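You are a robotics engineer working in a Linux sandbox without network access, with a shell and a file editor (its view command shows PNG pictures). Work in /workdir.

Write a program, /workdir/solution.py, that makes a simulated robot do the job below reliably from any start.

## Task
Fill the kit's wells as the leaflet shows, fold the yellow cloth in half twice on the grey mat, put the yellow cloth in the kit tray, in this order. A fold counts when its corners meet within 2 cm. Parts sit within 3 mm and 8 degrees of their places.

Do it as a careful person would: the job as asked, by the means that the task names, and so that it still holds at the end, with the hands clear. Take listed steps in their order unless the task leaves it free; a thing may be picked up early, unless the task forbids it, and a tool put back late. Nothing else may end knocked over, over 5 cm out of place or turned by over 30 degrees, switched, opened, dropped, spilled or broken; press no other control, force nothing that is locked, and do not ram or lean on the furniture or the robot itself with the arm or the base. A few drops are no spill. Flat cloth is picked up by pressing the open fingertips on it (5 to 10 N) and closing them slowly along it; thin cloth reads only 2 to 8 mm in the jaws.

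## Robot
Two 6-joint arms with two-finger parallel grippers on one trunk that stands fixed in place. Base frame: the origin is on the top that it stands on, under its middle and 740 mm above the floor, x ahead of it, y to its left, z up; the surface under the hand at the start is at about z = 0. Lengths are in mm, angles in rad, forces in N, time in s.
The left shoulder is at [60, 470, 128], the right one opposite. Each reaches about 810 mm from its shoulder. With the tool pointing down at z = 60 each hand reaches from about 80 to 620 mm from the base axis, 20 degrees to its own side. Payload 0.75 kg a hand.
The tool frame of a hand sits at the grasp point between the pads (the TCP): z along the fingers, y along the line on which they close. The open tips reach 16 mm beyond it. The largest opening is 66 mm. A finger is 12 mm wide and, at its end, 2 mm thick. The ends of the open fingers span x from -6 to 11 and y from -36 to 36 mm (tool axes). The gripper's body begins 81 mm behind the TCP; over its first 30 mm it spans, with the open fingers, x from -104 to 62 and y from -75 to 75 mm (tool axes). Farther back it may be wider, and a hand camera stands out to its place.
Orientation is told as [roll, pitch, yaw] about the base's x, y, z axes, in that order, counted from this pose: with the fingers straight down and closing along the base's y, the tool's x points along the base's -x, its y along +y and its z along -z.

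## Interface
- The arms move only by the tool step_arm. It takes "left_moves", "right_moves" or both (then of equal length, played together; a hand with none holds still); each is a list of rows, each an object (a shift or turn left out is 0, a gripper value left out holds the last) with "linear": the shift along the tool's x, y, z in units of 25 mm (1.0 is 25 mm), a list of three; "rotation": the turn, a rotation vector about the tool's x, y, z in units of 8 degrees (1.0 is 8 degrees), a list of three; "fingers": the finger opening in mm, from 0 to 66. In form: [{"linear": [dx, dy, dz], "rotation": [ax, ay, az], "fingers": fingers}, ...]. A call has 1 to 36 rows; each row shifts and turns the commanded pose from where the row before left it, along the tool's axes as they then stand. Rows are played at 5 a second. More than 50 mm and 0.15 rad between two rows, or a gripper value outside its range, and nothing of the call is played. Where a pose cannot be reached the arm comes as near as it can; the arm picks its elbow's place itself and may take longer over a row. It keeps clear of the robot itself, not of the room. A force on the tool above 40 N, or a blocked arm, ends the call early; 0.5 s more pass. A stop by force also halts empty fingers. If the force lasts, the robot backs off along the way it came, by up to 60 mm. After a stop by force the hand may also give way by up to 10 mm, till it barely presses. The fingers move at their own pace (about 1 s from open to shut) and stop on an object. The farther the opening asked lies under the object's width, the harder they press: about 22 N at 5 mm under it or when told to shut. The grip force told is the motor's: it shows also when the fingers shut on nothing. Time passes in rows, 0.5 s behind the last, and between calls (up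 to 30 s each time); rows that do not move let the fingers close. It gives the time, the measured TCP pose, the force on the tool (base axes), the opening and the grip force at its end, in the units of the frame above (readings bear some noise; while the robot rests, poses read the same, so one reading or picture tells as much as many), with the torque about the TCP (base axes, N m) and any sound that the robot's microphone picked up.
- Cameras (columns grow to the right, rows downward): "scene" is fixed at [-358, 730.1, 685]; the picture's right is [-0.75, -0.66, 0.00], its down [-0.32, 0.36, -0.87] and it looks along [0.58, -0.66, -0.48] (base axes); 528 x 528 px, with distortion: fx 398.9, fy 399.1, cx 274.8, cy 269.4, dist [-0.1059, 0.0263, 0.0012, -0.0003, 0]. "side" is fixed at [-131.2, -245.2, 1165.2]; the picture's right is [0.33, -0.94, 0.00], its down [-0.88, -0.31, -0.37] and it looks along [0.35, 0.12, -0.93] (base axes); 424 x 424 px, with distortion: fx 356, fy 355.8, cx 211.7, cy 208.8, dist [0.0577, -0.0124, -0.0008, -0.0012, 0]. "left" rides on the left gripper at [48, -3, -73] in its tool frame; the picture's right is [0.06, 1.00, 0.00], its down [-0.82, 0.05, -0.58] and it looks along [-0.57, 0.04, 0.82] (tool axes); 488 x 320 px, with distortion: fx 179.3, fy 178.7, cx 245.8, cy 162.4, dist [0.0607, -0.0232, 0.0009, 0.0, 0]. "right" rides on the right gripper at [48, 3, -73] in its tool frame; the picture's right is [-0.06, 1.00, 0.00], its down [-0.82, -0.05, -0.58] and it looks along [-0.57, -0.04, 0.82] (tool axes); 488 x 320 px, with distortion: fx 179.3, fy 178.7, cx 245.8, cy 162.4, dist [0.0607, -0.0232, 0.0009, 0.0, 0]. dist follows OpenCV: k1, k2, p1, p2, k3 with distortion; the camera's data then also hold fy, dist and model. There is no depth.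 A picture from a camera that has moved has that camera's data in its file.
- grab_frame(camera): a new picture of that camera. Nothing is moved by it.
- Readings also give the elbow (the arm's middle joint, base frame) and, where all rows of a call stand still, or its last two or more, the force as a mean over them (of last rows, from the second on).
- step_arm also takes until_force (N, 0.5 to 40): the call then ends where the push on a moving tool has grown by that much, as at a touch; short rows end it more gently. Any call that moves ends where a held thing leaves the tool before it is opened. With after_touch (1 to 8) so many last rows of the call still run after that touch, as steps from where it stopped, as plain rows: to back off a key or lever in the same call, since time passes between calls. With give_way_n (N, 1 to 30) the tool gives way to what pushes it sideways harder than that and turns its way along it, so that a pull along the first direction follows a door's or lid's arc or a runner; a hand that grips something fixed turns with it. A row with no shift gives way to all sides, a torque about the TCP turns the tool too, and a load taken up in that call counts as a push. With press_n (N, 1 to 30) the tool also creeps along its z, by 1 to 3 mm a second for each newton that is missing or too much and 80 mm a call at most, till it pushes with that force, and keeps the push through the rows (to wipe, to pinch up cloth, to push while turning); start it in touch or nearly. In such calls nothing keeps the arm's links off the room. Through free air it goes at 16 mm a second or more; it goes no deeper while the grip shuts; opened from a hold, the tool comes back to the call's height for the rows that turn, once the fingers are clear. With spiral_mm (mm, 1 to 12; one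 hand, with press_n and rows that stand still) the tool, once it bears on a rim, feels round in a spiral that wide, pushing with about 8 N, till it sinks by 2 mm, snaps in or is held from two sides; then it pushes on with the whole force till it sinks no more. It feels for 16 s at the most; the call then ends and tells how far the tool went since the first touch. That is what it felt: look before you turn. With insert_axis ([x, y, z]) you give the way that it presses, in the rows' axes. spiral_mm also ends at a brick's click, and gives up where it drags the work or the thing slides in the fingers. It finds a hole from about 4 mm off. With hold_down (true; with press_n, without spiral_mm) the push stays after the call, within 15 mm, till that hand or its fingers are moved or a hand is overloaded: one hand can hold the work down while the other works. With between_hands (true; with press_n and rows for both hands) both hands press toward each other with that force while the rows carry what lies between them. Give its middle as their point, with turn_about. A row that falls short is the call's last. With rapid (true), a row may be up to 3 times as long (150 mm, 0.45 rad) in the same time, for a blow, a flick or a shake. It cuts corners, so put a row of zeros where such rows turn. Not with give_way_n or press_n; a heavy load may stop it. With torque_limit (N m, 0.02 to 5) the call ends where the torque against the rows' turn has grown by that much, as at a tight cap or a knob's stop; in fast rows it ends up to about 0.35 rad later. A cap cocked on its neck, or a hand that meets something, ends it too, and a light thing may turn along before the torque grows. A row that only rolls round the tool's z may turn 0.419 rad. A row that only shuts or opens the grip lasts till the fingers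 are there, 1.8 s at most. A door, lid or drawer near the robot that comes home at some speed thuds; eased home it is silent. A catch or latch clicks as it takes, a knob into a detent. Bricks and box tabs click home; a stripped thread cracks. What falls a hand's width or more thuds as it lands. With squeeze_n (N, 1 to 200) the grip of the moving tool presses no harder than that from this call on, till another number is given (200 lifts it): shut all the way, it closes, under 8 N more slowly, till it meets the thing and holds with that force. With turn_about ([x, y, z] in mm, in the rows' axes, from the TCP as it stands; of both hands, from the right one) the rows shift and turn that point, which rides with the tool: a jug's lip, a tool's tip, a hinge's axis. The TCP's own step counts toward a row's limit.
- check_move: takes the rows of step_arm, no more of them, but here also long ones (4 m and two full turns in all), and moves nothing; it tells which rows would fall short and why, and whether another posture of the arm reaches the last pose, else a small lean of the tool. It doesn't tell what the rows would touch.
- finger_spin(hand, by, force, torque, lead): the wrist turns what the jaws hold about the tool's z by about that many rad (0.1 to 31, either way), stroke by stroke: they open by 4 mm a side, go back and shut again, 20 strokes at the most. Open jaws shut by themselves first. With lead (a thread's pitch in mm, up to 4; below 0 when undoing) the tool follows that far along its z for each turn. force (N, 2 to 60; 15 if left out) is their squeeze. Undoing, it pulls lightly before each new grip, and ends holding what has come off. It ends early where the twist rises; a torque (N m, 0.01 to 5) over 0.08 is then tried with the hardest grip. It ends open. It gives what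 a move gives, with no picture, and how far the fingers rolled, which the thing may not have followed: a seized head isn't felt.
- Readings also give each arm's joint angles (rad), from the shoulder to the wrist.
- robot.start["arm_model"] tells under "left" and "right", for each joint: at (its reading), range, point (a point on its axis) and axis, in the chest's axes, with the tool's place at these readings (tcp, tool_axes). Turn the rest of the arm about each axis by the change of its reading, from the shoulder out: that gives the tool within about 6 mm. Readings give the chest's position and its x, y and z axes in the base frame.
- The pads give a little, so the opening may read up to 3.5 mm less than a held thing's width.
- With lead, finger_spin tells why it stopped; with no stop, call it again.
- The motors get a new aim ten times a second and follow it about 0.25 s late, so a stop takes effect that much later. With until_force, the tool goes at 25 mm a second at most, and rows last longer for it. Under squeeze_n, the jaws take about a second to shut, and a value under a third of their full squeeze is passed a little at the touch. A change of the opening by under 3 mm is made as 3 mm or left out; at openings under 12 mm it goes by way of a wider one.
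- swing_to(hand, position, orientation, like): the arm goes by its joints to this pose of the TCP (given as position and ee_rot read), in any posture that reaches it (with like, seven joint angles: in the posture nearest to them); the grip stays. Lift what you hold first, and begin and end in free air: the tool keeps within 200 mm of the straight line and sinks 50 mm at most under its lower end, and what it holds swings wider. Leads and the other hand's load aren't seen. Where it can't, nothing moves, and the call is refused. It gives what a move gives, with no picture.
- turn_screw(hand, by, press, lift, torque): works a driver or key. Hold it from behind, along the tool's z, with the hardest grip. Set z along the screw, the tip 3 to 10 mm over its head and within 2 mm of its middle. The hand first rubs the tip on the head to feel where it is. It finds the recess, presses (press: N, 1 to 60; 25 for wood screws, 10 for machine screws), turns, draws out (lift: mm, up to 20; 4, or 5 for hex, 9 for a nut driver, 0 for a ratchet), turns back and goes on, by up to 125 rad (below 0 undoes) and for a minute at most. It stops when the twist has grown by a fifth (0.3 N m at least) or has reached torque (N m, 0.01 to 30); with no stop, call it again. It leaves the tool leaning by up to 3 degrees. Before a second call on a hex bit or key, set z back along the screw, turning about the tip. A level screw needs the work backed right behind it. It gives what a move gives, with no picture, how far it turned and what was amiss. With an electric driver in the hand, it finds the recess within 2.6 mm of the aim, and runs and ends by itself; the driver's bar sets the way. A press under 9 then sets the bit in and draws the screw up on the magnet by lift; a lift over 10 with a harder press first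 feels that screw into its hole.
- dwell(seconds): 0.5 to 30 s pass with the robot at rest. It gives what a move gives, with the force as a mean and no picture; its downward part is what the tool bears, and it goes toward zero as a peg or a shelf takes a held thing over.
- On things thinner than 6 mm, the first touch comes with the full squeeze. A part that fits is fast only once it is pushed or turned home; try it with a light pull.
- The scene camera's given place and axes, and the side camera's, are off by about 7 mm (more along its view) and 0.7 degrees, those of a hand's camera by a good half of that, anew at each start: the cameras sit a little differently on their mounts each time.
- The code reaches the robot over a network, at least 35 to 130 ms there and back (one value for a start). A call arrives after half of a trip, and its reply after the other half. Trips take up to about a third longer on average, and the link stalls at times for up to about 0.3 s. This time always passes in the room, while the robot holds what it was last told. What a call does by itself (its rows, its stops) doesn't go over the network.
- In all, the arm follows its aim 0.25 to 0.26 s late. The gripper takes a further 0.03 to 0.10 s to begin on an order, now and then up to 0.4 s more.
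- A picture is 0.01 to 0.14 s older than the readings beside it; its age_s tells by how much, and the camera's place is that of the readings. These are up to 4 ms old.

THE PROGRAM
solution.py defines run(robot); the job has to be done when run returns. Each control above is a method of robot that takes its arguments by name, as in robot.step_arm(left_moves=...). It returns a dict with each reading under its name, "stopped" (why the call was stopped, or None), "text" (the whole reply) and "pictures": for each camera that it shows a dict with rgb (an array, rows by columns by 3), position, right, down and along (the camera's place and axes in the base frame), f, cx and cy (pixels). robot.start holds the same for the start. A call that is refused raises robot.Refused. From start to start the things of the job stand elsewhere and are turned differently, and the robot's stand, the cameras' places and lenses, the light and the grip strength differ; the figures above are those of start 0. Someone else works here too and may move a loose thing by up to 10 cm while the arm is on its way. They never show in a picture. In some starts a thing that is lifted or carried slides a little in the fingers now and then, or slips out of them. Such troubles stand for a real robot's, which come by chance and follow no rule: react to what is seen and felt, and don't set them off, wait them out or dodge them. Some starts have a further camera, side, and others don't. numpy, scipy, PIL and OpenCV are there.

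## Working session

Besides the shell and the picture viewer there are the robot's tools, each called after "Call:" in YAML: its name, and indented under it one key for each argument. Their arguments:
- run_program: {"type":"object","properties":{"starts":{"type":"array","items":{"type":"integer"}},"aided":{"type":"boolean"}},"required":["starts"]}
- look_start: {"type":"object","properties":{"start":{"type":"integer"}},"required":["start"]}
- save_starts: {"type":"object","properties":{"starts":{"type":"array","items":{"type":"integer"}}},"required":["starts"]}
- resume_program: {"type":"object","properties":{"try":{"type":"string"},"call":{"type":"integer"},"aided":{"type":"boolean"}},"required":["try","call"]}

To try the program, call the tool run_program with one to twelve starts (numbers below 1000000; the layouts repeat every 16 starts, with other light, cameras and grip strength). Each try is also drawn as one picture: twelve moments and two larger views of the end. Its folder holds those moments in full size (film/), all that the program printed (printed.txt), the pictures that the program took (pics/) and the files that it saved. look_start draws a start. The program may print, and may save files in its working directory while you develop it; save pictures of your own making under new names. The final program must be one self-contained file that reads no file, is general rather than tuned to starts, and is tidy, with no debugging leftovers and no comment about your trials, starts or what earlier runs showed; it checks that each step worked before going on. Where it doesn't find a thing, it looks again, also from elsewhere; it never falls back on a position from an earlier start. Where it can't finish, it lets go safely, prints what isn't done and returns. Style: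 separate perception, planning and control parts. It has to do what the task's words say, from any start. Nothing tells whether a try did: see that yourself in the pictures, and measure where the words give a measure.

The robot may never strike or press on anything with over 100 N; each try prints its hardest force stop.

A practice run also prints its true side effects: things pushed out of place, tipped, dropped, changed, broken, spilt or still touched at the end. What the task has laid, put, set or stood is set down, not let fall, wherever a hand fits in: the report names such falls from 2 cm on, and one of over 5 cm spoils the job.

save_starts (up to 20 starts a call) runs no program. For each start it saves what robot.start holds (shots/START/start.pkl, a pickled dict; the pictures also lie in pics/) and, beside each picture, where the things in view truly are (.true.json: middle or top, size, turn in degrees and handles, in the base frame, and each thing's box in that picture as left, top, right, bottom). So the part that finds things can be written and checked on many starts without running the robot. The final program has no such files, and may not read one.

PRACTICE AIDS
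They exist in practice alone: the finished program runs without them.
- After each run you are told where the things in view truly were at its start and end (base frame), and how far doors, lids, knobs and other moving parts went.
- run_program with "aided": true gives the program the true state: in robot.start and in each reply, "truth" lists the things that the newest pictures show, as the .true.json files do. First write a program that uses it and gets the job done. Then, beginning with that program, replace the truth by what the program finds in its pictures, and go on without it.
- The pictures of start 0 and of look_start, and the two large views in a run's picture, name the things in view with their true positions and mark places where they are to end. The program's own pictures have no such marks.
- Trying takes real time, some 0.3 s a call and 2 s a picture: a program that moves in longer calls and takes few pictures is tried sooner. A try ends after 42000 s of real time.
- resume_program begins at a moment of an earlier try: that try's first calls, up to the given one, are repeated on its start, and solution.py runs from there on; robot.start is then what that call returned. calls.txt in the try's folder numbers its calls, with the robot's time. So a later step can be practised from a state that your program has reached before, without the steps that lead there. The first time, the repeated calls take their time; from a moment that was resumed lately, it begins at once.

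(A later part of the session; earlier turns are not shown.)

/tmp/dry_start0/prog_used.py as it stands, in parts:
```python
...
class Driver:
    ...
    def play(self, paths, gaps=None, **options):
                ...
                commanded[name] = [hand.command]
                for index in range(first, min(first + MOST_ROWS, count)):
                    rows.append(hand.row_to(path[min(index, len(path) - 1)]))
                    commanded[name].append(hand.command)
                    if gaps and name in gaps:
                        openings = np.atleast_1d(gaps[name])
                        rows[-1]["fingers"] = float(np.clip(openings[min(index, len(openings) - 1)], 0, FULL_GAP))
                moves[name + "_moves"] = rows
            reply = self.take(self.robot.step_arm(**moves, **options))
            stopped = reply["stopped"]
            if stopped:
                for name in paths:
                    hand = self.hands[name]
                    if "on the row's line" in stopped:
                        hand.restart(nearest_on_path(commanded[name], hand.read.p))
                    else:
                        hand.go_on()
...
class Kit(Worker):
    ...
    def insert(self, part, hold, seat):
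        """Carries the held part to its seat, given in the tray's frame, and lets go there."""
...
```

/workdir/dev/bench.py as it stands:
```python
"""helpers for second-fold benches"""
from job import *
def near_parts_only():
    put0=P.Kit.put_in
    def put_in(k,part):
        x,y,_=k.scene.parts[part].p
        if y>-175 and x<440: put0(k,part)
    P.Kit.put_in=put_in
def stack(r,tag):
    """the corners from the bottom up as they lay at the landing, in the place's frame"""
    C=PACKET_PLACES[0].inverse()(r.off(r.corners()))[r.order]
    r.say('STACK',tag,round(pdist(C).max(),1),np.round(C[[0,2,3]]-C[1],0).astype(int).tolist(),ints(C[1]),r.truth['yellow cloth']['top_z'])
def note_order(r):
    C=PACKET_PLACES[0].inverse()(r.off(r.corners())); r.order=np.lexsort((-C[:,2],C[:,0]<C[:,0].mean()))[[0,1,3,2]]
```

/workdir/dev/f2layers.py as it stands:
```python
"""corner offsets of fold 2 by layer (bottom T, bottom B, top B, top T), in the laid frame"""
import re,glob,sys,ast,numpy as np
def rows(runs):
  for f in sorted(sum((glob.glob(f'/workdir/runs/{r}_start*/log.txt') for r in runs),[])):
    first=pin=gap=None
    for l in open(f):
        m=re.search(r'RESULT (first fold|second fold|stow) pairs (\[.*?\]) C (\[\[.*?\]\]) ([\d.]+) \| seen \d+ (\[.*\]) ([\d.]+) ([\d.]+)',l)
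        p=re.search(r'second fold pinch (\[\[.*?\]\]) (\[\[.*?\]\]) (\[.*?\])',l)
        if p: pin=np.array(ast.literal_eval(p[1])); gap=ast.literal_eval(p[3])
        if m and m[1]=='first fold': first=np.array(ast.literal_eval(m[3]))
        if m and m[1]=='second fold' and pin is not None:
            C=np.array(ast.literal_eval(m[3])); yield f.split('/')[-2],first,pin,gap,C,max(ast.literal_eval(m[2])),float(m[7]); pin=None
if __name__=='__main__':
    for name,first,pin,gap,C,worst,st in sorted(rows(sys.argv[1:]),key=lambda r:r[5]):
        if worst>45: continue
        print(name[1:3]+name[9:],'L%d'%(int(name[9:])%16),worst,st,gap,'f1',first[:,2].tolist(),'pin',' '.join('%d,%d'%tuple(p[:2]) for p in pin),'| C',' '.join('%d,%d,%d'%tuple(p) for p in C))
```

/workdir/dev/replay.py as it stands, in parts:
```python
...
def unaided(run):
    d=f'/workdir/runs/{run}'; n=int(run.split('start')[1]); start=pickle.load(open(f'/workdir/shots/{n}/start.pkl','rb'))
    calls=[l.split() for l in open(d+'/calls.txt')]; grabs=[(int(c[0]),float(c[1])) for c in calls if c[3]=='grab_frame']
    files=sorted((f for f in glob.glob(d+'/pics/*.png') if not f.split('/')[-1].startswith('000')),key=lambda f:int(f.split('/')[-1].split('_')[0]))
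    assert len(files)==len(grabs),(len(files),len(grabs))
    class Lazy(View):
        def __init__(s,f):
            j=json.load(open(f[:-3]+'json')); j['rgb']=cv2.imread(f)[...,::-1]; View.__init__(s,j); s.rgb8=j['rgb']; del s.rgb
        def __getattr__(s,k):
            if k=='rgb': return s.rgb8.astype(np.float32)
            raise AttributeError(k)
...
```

```bash
cd /workdir/dev; timeout 300 python3 stowseq.py stow 042_start185 042_start180 042_start177 042_start182 042_start176 2>&1 | cut -c1-200 | head -70
```

```text
== 042_start185 [1. 1. 6. 8.]
268 406 [[-132, -59, 1], [-148, -67, 1], [-147, -71, 6], [-150, -71, 8]] d [-17   0   1   4] 22.0 5 38.1
269 407 [[-133, -59, 1], [-148, -67, 1], [-148, -71, 6], [-150, -71, 7]] d [-17   0   1   4] 22.0 4 37.5
272 409 [[-117, -60, 1], [-132, -68, 1], [-131, -71, 6], [-132, -72, 8]] d [-17   0   0   2] 20.0 4 6.2
275 412 [[-96, -67, 1], [-110, -78, 1], [-108, -80, 6], [-110, -81, 8]] d [-16   0  -1   0] 71.0 57 6.2
276 414 [[-128, -65, 5], [-133, -65, 7], [-133, -67, 13], [-135, -67, 15]] d [-4  0  1  2] 30.0 18 4.0
277 415 [[-131, -64, 5], [-135, -64, 7], [-135, -66, 13], [-137, -67, 15]] d [-4  0  1  3] 29.0 13 4.3
278 416 [[-130, -62, 5], [-135, -62, 7], [-135, -64, 12], [-136, -65, 14]] d [-4  0  1  2] 30.0 14 4.0
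279 417 [[-130, -62, 5], [-135, -62, 7], [-135, -64, 12], [-136, -65, 14]] d [-4  0  1  2] 24.0 14 17.1
== 042_start180 [ 1.  1.  1. 13.]
406 658 [[-132, -77, 1], [-144, -70, 1], [-149, -68, 1], [-150, -68, 13]] d [-8  0  3  5] 22.0 4 38.0
407 659 [[-131, -76, 1], [-143, -70, 1], [-148, -68, 1], [-149, -68, 12]] d [-8  0  3  5] 22.0 4 38.0
410 662 [[-119, -75, 1], [-131, -68, 1], [-134, -65, 1], [-135, -66, 9]] d [-7  0  2  3] 20.0 6 4.1
413 665 [[-110, -68, 1], [-121, -62, 1], [-125, -59, 1], [-127, -62, 2]] d [-6  0  2  4] 70.0 57 4.0
414 667 [[-128, -72, 6], [-131, -69, 8], [-136, -64, 7], [-137, -65, 13]] d [-1  0  2  3] 27.0 14 4.1
415 668 [[-128, -72, 6], [-132, -69, 8], [-136, -64, 7], [-137, -65, 13]] d [-2  0  1  3] 26.0 14 4.1
416 669 [[-130, -72, 6], [-133, -68, 8], [-137, -64, 7], [-139, -65, 13]] d [-1  0  2  4] 21.0 13 17.1
== 042_start177 [1. 2. 2. 9.]
267 408 [[-134, -78, 1], [-144, -74, 2], [-151, -70, 2], [-150, -67, 9]] d [-7  0  5  2] 21.0 5 38.1
268 409 [[-134, -78, 1], [-144, -74, 2], [-151, -70, 2], [-149, -67, 9]] d [-7  0  5  2] 20.0 5 37.7
271 411 [[-118, -77, 1], [-127, -75, 2], [-134, -68, 2], [-131, -67, 8]] d [-7  0  3  0] 22.0 5 4.8
274 413 [[-95, -83, 1], [-105, -81, 2], [-113, -76, 2], [-110, -74, 8]] d [-6  0  3 -2] 71.0 55 4.4
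275 416 [[-125, -74, 5], [-131, -73, 5], [-136, -67, 7], [-134, -66, 13]] d [-5  0  2 -1] 28.0 16 4.4
276 417 [[-127, -72, 5], [-132, -71, 5], [-138, -65, 7], [-136, -63, 13]] d [-4  0  2  0] 27.0 14 4.4
277 418 [[-128, -72, 5], [-133, -71, 5], [-139, -65, 7], [-137, -64, 13]] d [-4  0  3  0] 22.0 13 17.3
== 042_start182 [8. 7. 9. 1.]
319 491 [[-143, -73, 8], [-152, -67, 7], [-148, -65, 9], [-135, -76, 1]] d [ -6   0  -4 -12] 20.0 3 37.7
320 492 [[-142, -72, 8], [-151, -67, 7], [-147, -65, 9], [-134, -76, 1]] d [ -6   0  -4 -12] 19.0 3 37.7
323 495 [[-128, -72, 8], [-137, -65, 7], [-133, -65, 9], [-120, -76, 1]] d [ -5   0  -4 -10] 20.0 7 4.1
326 498 [[-108, -82, 8], [-116, -76, 7], [-113, -75, 9], [-100, -85, 1]] d [-3  0 -3 -5] 63.0 52 4.1
327 500 [[-132, -73, 12], [-137, -65, 12], [-135, -65, 14], [-129, -75, 5]] d [-1  0 -2 -2] 28.0 10 4.1
328 502 [[-133, -71, 12], [-138, -64, 12], [-136, -64, 14], [-129, -73, 5]] d [-1  0 -2 -4] 28.0 12 4.1
329 503 [[-133, -68, 12], [-138, -61, 12], [-135, -61, 14], [-129, -70, 5]] d [-2  0 -3 -4] 28.0 13 4.1
330 504 [[-134, -68, 12], [-138, -60, 12], [-137, -60, 14], [-130, -69, 5]] d [-1  0 -2 -4] 21.0 13 17.0
== 042_start176 [ 1.  3.  8. 10.]
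271 417 [[-132, -74, 1], [-144, -74, 3], [-149, -70, 8], [-148, -70, 10]] d [-10   0   3   3] 20.0 4 37.8
272 418 [[-132, -75, 1], [-144, -74, 3], [-148, -71, 7], [-148, -71, 10]] d [-10   0   2   3] 20.0 4 37.4
275 420 [[-116, -75, 1], [-128, -74, 3], [-130, -70, 7], [-131, -71, 9]] d [-9  0  0  1] 20.0 6 3.9
278 423 [[-96, -77, 1], [-108, -76, 3], [-110, -73, 7], [-110, -73, 9]] d [-8  0 -1 -2] 71.0 58 3.8
279 426 [[-127, -67, 5], [-133, -66, 7], [-135, -62, 12], [-137, -62, 14]] d [-5  0  0  2] 30.0 18 3.7
280 427 [[-130, -64, 5], [-135, -63, 7], [-137, -59, 12], [-139, -59, 14]] d [-4  0  0  2] 25.0 13 3.8
281 428 [[-127, -66, 5], [-132, -65, 7], [-134, -61, 12], [-136, -61, 14]] d [-4  0  0  2] 28.0 15 3.8
282 429 [[-127, -66, 5], [-132, -65, 7], [-135, -61, 12], [-136, -61, 13]] d [-4  0  1  2] 27.0 16 16.8
```

```bash
cd /workdir && sed -n 241,304p runs/045_start214/calls.txt | tr '\n' ';' | sed 's/step_arm/S/g; s/grab_frame/G/g; s/ s / /g'; echo; cat dev/harness.py | cut -c1-200; ls exps | tail -12; sed -n 1,40p exps/044.py | cut -c1-200
```

```text
241 381.6 S;242 381.7 G;243 383.0 S;244 383.1 G;245 384.4 S;246 384.5 G;247 385.8 S;248 385.9 G;249 390.2 S;250 393.5 S;251 399.5 S;252 399.6 G;253 399.7 G;254 401.0 S;255 401.8 S;256 403.3 S;257 404.7 S;258 405.5 S;259 407.0 S;260 408.0 S;261 416.1 S;262 417.3 dwell;263 418.4 dwell;264 419.6 dwell;265 422.2 S;266 423.8 S;267 424.7 S;268 427.9 S;269 429.8 S;270 433.1 S;271 437.5 S;272 437.6 G;273 438.9 S;274 439.0 G;275 440.3 S;276 440.4 G;277 441.7 S;278 441.8 G;279 447.6 S;280 450.8 S;281 456.8 S;282 456.9 G;283 457.1 G;284 458.4 S;285 459.2 S;286 460.6 S;287 461.5 S;288 462.3 S;289 463.5 S;290 464.6 S;291 473.2 S;292 475.9 S;293 477.5 S;294 481.3 S;295 485.4 S;296 489.2 S;297 490.5 S;298 491.3 S;299 493.2 S;300 494.4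 S;301 496.2 S;302 499.9 S;303 504.8 S;304 504.9 G;
import sys,pickle,time,traceback,shutil
sys.path.insert(0,'/workdir/dev')
import numpy as np
import prog as P
np.set_printoptions(precision=1,suppress=True,linewidth=200)
class Proxy:
    """records every call; keeps the truth; say() writes to log.txt"""
    def __init__(s,robot):
        s._r=robot; s.start=robot.start; s.Refused=robot.Refused; s.calls=[]; s.truth={}; s.t0=time.time(); s.time=0; s.f=open('log.txt','w'); s.keep={}; s.n=0; s.dump=open('log.pkl','wb')
        s._note('start',{},robot.start); shutil.copy('/workdir/dev/prog.py','prog_used.py')
    def _note(s,name,kw,r):
        for t in r.get('truth',[]) or []:
            if 'centre' in t and not(t['name']=='leaflet' and t['centre'][1]>500): s.truth[t['name']]=t
        s.time=r.get('time',s.time); s.last=r
        pickle.dump(dict(name=name,kw=kw,reply=dict(r),truth=dict(s.truth),time=s.time),s.dump); s.calls.append(dict(name=name))
    def __getattr__(s,name):
        if name.startswith('_'): raise AttributeError(name)
        def call(**kw):
            r=getattr(s._r,name)(**kw); s.n+=1; s._note(name,kw,r)
            if r.get('stopped') and 'until_force' not in kw: s.say('STOP',r['stopped'][:150])
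            return r
        return call
    def say(s,*a): print(f'[{s.n} {s.time:.0f}s]',*a,file=s.f,flush=True)
    def corners(s): return np.array(s.truth['yellow cloth']['own_corners'])
    def save(s): pickle.dump(dict(keep=s.keep),s.dump); s.dump.flush(); s.say('real',round(time.time()-s.t0))
def harnessed(body):
    def run(robot):
        r=Proxy(robot); P.LOG=r.say; P.ROBOT=r
        try: body(r)
        except BaseException: r.say(traceback.format_exc()); print(traceback.format_exc().splitlines()[-1][:80])
        finally: r.save()
    return run
033.py
034.py
035.py
036.py
037.py
038.py
039.py
040.py
041.py
042.py
043.py
044.py
import sys; sys.path.insert(0,'/workdir/dev')
from bench import *
def tilted(pose,side,deg):
    if deg is None: return pose
    roll,pitch,yaw=Rotation.from_matrix(pose.R@POINTING_DOWN).as_euler('xyz')
    return tool_pose(pose(TIP),yaw,pitch,side*deg*DEG)*Pose(-TIP)
def before(r):
    near_parts_only()
    insets,gap=(({"right":28,"left":14},44),({"right":16,"left":16},36))[START%2]
    P.ARCH_INSETS=insets; r.say('VARIANT',insets,gap)
    carry0,pinch0,folds0=P.Grips.carry,P.Grips.pinch_in_turn,P.ClothPlanner.second_folds
    def folds(p,o):
        for m in folds0(p,o): m.sweeps['right'].gap=gap; yield m
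    def pinch(g,sw,f): note_order(r); pinch0(g,sw,f)
    def carry(g,sw,stops):
        if r.move.kind!='second fold' or stops.stop is not None: return carry0(g,sw,stops)
        N=None; r.say('rolls',{n:ints([s.side*Rotation.from_matrix(p.R@POINTING_DOWN).as_euler('xyz')[0]/DEG for p in s.poses[3:]]) for n,s in sw.items()})
        for tag,left,right,speed in (('base',[N]*6,[N]*6,105),('left60',[60,60,60,30,N,N],[N]*6,105),('both45',[45,45,45,25,N,N],[45,45,45,25,N,N],105),
                                     ('left80',[80,80,70,35,N,N],[N]*6,105),('left0',[0]*6,[N]*6,105),('fast',[N]*6,[N]*6,205),('slow',[N]*6,[N]*6,50)):
            routes={n:[tilted(p,sw[n].side,t) for p,t in zip(sw[n].poses[3:],T)] for n,T in (('left',left),('right',right))}
            if not is_clear_between(r.d.arms,g.scene,{n:Sweep([g.hands[n].goal]+v,None,0,0,0) for n,v in routes.items()}): r.say('not clear',tag); continue
            r.d.move({n:v[0] for n,v in routes.items()},105,rest=2); stack(r,'hang')
            r.d.move({n:v[1:] for n,v in routes.items()},speed); stack(r,tag)
            r.d.move({n:[s.poses[-1].shifted(60*Z+.3*(s.poses[3].p-s.poses[-1].p)*[1,1,0]),s.poses[3].shifted(.3*(s.poses[-1].p-s.poses[3].p)*[1,1,0]),s.poses[3]] for n,s in sw.items()},105)
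        r.d.move({n:s.poses[3] for n,s in sw.items()},105,rest=2); stack(r,'hang')
        carry0(g,sw,stops); stack(r,'landed')
    P.Grips.carry,P.Grips.pinch_in_turn,P.ClothPlanner.second_folds=carry,pinch,folds
def after(r,c,kind):
    if kind=='second fold': stack(r,'left'); raise TimeUp
run=job(400,after,before)
```

```bash
cd /workdir && grep -c awaits runs/04[234]_start*/log.txt | grep -v ':0' | tr '\n' ' '; grep -h awaits runs/04[234]_start*/log.txt | head; python3 - <<'EOF'
import sys; sys.path.insert(0,'/workdir/dev')
import re,glob
from f2layers import *
for f in sorted(glob.glob('/workdir/runs/04[234]_start*/log.txt')):
    L=open(f).read().split('\n'); calls={int(l.split()[0]):float(l.split()[1]) for l in open(f[:-7]+'calls.txt')}
    for i,l in enumerate(L):
        if 'MOVE second fold' in l:
            seg=L[i:i+40]; t=[x for x in seg if '] touch' in x][:1]; p=[x for x in seg if 'pinched' in x][:2]; res=[x for x in seg if 'RESULT second' in x or 'HINDERED' in x][:1]
            if len(p)==2 and res:
                n=int(p[0][1:].split()[0]); m=re.search(r'pairs \[.*?(\d+)\] C',res[0])
                print(f[14:26],'L%d'%(int(f[23:26])%16),m and m[1],t[0].split('touch')[1],'shut %.1f'%(calls[n]-calls[n-1]),p[0].split('pinched')[1],'|',p[1].split('pinched')[1])
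EOF
```

```text
runs/042_start178/log.txt:6 runs/042_start180/log.txt:6 runs/042_start181/log.txt:6 runs/042_start184/log.txt:6 [314 502s] awaits [1.2]
[315 504s] awaits [1.2]
[316 505s] awaits [1.2]
[409 684s] awaits [0.8]
[410 685s] awaits [0.8]
[411 686s] awaits [0.8]
[281 440s] awaits [0.0, 0.0]
[282 441s] awaits [0.0, 0.0]
[283 442s] awaits [0.0, 0.0]
[287 458s] awaits [2.0, 1.4]
042_start175 L15 10  r [ 1.6 -0.4  2.2] shut 7.5  r 9N gap 4.8 |  l 0N gap 6.2 r -2N gap 4.8
042_start176 L0 19  r [1.5 0.9 2.4] shut 4.1  r 6N gap 3.1 |  l 0N gap 4.5 r -3N gap 3.0
042_start177 L1 20  r [3.  0.4 2. ] shut 4.5  r 8N gap 3.7 |  l 2N gap 4.8 r -2N gap 3.7
042_start178 L2 29  r [ 1.2 -2.2  2.1] shut 9.0  r 7N gap 4.5 |  l 0N gap 4.5 r -2N gap 2.2
042_start179 L3 29  r [-0.1 -0.8  4.7] shut 7.5  r 6N gap 5.5 |  l 2N gap 10.5 r -2N gap 4.7
042_start179 L3 13  r [ 3.5 -1.5  6.9] shut 3.3  r 3N gap 3.1 |  l 0N gap 5.5 r -2N gap 3.1
042_start180 L4 95  r [ 0.9 -1.4  2.2] shut 4.0  r 9N gap 3.8 |  l 0N gap 8.8 r -2N gap 3.2
042_start180 L4 24  r [ 1.6 -1.5  2.3] shut 4.0  r 9N gap 3.6 |  l 1N gap 4.7 r -2N gap 3.4
042_start181 L5 55  r [ 3.5 -1.8  7.9] shut 7.3  r 4N gap 4.2 |  l 0N gap 5.3 r -1N gap 4.1
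042_start181 L5 16  r [ 2.3 -1.1  4.9] shut 3.4  r 7N gap 4.1 |  l 0N gap 4.1 r -1N gap 3.2
042_start182 L6 21  r [0.4 0.7 1.2] shut 8.6  r 9N gap 6.7 |  l 0N gap 4.8 r -2N gap 4.4
042_start183 L7 16  r [ 0.8 -0.4  1.6] shut 7.6  r 8N gap 4.6 |  l 1N gap 5.0 r -1N gap 4.3
042_start184 L8 7  r [ 0.8 -0.   1.9] shut 8.6  r 6N gap 4.4 |  r 0N gap 4.2 l 0N gap 4.7
042_start185 L9 22  r [ 2.  -0.1  6.4] shut 5.4  r 4N gap 3.4 |  r -2N gap 3.1 l 2N gap 5.3
042_start186 L10 7  r [ 1.6 -1.6  1.2] shut 8.5  r 8N gap 4.8 |  l 0N gap 6.0 r -2N gap 4.8
043_start187 L11 12  r [2.9 0.1 2.3] shut 3.4  r 9N gap 6.1 |  l 1N gap 3.4 r -2N gap 1.8
043_start188 L12 19  r [0.7 0.2 2.4] shut 9.2  r 7N gap 3.8 |  l 0N gap 4.0 r -1N gap 3.5
043_start189 L13 14  r [ 1.5 -0.3  2.9] shut 8.0  r 11N gap 4.8 |  l 0N gap 4.4 r -1N gap 4.8
043_start190 L14 25  r [-0.7  0.4  2.6] shut 4.3  r 6N gap 2.4 |  r -2N gap 2.4 l 2N gap 4.4
043_start192 L0 16  r [ 1.5 -0.9  5. ] shut 7.7  r 3N gap 3.4 |  l 2N gap 4.8 r -1N gap 3.4
043_start193 L1 21  r [ 0.7 -0.9  2.5] shut 7.4  r 11N gap 5.5 |  l 0N gap 3.9 r -1N gap 5.1
043_start194 L2 119  r [ 1.2 -1.   4.1] shut 8.5  r 6N gap 4.5 |  r 0N gap 4.2 l 0N gap 8.7
043_start195 L3 15  r [1.9 0.  2. ] shut 4.3  r 10N gap 2.3 |  l 2N gap 4.8 r -1N gap 2.3
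043_start196 L4 133  r [-0.4  0.7  1.7] shut 8.6  r 8N gap 5.0 |  r -1N gap 4.5 l 1N gap 8.5
043_start197 L5 16  r [ 2.1 -1.8  3.7] shut 9.2  r 6N gap 4.3 |  l 1N gap 4.6 r -2N gap 4.2
043_start198 L6 18  r [ 0.7 -0.7  6.6] shut 8.6  r 5N gap 3.7 |  r -1N gap 3.7 l 2N gap 4.8
044_start199 L7 19  r [ 0.5 -0.5  1.9] shut 7.3  r 7N gap 4.8 |  l 0N gap 4.5 r -2N gap 4.8
044_start200 L8 52  r [-0.6  0.9  2.1] shut 7.4  r 6N gap 6.9 |  r -2N gap 5.2 l 0N gap 4.2
044_start201 L9 132  r [0.4 0.4 2.1] shut 7.2  r 6N gap 4.6 |  l 0N gap 8.2 r -2N gap 4.4
044_start203 L11 46  r [1.5 0.4 1.4] shut 8.2  r 8N gap 4.6 |  l 3N gap 4.3 r -2N gap 4.3
044_start204 L12 None  r [2.6 0.2 3.2] shut 8.0  r 6N gap 5.2 |  l -3N gap 0.0 r -2N gap 2.6
044_start205 L13 26  r [ 2.6 -0.8  4.5] shut 8.0  r 6N gap 4.6 |  l 0N gap 4.2 r -2N gap 4.6
044_start206 L14 18  r [-0.4 -0.3  1.9] shut 4.0  r 9N gap 3.9 |  r -2N gap 3.9 l 2N gap 3.9
044_start207 L15 36  r [1.1 0.1 2.3] shut 7.2  r 9N gap 4.6 |  l 2N gap 5.2 r -1N gap 4.4
044_start208 L0 203  r [ 1.9 -0.2  2.8] shut 3.6  r 8N gap 3.2 |  l 1N gap 2.0 r -2N gap 2.0
044_start209 L1 39  r [ 1.9 -0.2  5. ] shut 8.0  r 6N gap 3.2 |  l 2N gap 8.6 r -2N gap 1.8
044_start210 L2 16  r [ 1.4 -0.5  2.1] shut 8.0  r 8N gap 3.9 |  l 2N gap 4.4 r -2N gap 3.9
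```

```bash
cd /workdir; ls; wc -l src/*.py; cat src/84_cloth.py
```

```text
dev
exps
final.py
old
pics
runs
shots
solution.py
src
start0
   254 src/10_geometry.py
    55 src/20_parts.py
   217 src/30_views.py
   201 src/35_scene.py
   133 src/40_find_parts.py
   167 src/45_find_cloth.py
   225 src/50_paths.py
   443 src/55_cloth_plans.py
   273 src/60_control.py
   150 src/65_grips.py
    49 src/80_job.py
   168 src/82_kit.py
   117 src/84_cloth.py
  2452 total


# ======================================================================================
# The job: the cloth
# ======================================================================================

class Cloth:
    """Opens and folds the cloth and lays it in the tray, judging from its outline after each move what has to come next."""

    FORM_AFTER = {"pull": SHEET, "spread away": SHEET, "spread near": SHEET, "first fold": STRIP, "peel": STRIP, "second fold": PACKET}
    MOST_MOVES = 60

    def __init__(self, driver, scene, outline):
        self.driver, self.scene, self.outline = driver, scene, outline
        self.grips, self.planner = Grips(driver, scene), ClothPlanner(driver.arms, scene)
        self.form, self.spoilt, self.made, self.left_at = SHEET, False, [], []
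        self.moves_left = self.MOST_MOVES
        self.look(outline.centre)

    @property
    def slack(self):
        """How much less neat a fold may look, once half of the moves are used up."""
        return np.clip((self.MOST_MOVES / 2 - self.moves_left) / 4, 0, 4)

    def fold_twice(self):
        self.work_till(lambda: self.form == PACKET and not self.spoilt)

    def stow(self):
        """Lays the packet in the tray, and tells whether its folds have held."""
        self.work_till(lambda: self.spoilt or self.outline.lies_in_bay(self.scene.tray))
        return not self.spoilt

    def work_till(self, is_done):
        failures, shifted = 0, False
        while self.moves_left:
            self.moves_left -= 1
            moves = list(itertools.islice(self.planner.next_moves(self.outline, self.form, self.spoilt, self.made, self.left_at), failures + 1))
            if not moves:
                if self.spoilt or self.form == SHEET:
                    raise Unfinished("the hands can't get at the cloth")
                self.spoilt = True
                continue
            move, spot = moves[-1], self.outline.centre
            LOG("MOVE", move.kind, round(merit_of(move.sweeps)), {n: (s.poses[0](TIP), np.round(s.poses[0].R[:, 2] * 100), np.round(s.poses[-1].R[:, 2] * 100)) for n, s in move.sweeps.items()})
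            try:
                self.grips.approach(move.sweeps)
                shifted = not shifted and any(self.outline.has_moved(self.driver.look(name)) for name in move.sweeps)
                if not shifted:
                    self.make(move)
                    failures, spot = 0, move.middle
            except Hindered as reason:
                LOG("HINDERED", reason)
                failures += 1
            self.look(spot)
            self.spoilt = self.form != SHEET and (self.spoilt or not self.outline.has_form(self.form, self.slack))
            if is_done():
                return
        raise Unfinished("the cloth doesn't come to lie as it should")

    def make(self, move):
        try:
            self.grips.drag(move) if move.is_drag else self.grips.lay(move)
        except Hindered:
            self.grips.give_up(move.sweeps)
            raise
        self.form = self.FORM_AFTER.get(move.kind, self.form)
        self.made = [move.kind] if self.spoilt else self.made + [move.kind]
        self.left_at = [move.sweeps[name].poses[-1](TIP) for name in sorted(move.sweeps)]

    def look(self, spot):
        """Finds the cloth's outline round a spot; looks on where it goes out of sight, and elsewhere if it isn't there."""
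        views, elsewhere, unsure = [], list(SEARCH_SPOTS), 0
        while unsure < 3:
            name = "right" if spot[1] < -100 else "left"
            self.grips.park(OTHER[name])
            for pose in cloth_lookouts(self.driver.arms[name], spot, {SHEET: 150, STRIP: 90}.get(self.form, 70)):
                with contextlib.suppress(Hindered):
                    self.driver.swing(self.scene, name, pose, FULL_GAP)
                views.append(self.driver.look(name))
            self.outline = Outline(views, self.scene, spot, 400, 2)
            if self.outline.area < 0.05 * CLOTH_SIDE ** 2:
                if not elsewhere:
                    raise Unfinished("the cloth can't be found")
                spot, views = elsewhere.pop(), []
            elif self.outline.sure.mean() > 0.97:
                break
            else:
                spot, unsure = self.outline.points[~self.outline.sure].mean(0), unsure + 1
        LOOKED(self, len(views))


# ======================================================================================
# The job as a whole
# ======================================================================================

STEPS = ["fill the wells", "fold the cloth twice", "put the folded cloth in the tray"]


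def run(robot):
    driver, done = Driver(robot), 0
    try:
        scene, outline = survey(driver)
        kit = Kit(driver, scene)
        kit.fill()
        done = 1
        cloth = Cloth(driver, scene, outline)
        while done < len(STEPS):
            cloth.fold_twice()
            done = 2
            kit.check_tray()
            done = 3 if cloth.stow() else 1
        print("Done: the wells are filled, and the cloth is folded twice and lies in the tray.")
    except Exception as reason:
        LOG(__import__("traceback").format_exc())
        print(f"Not done: {', '.join(STEPS[done:])}.  Reason: {reason}.")
        with contextlib.suppress(robot.Refused):
            driver.retire()
```

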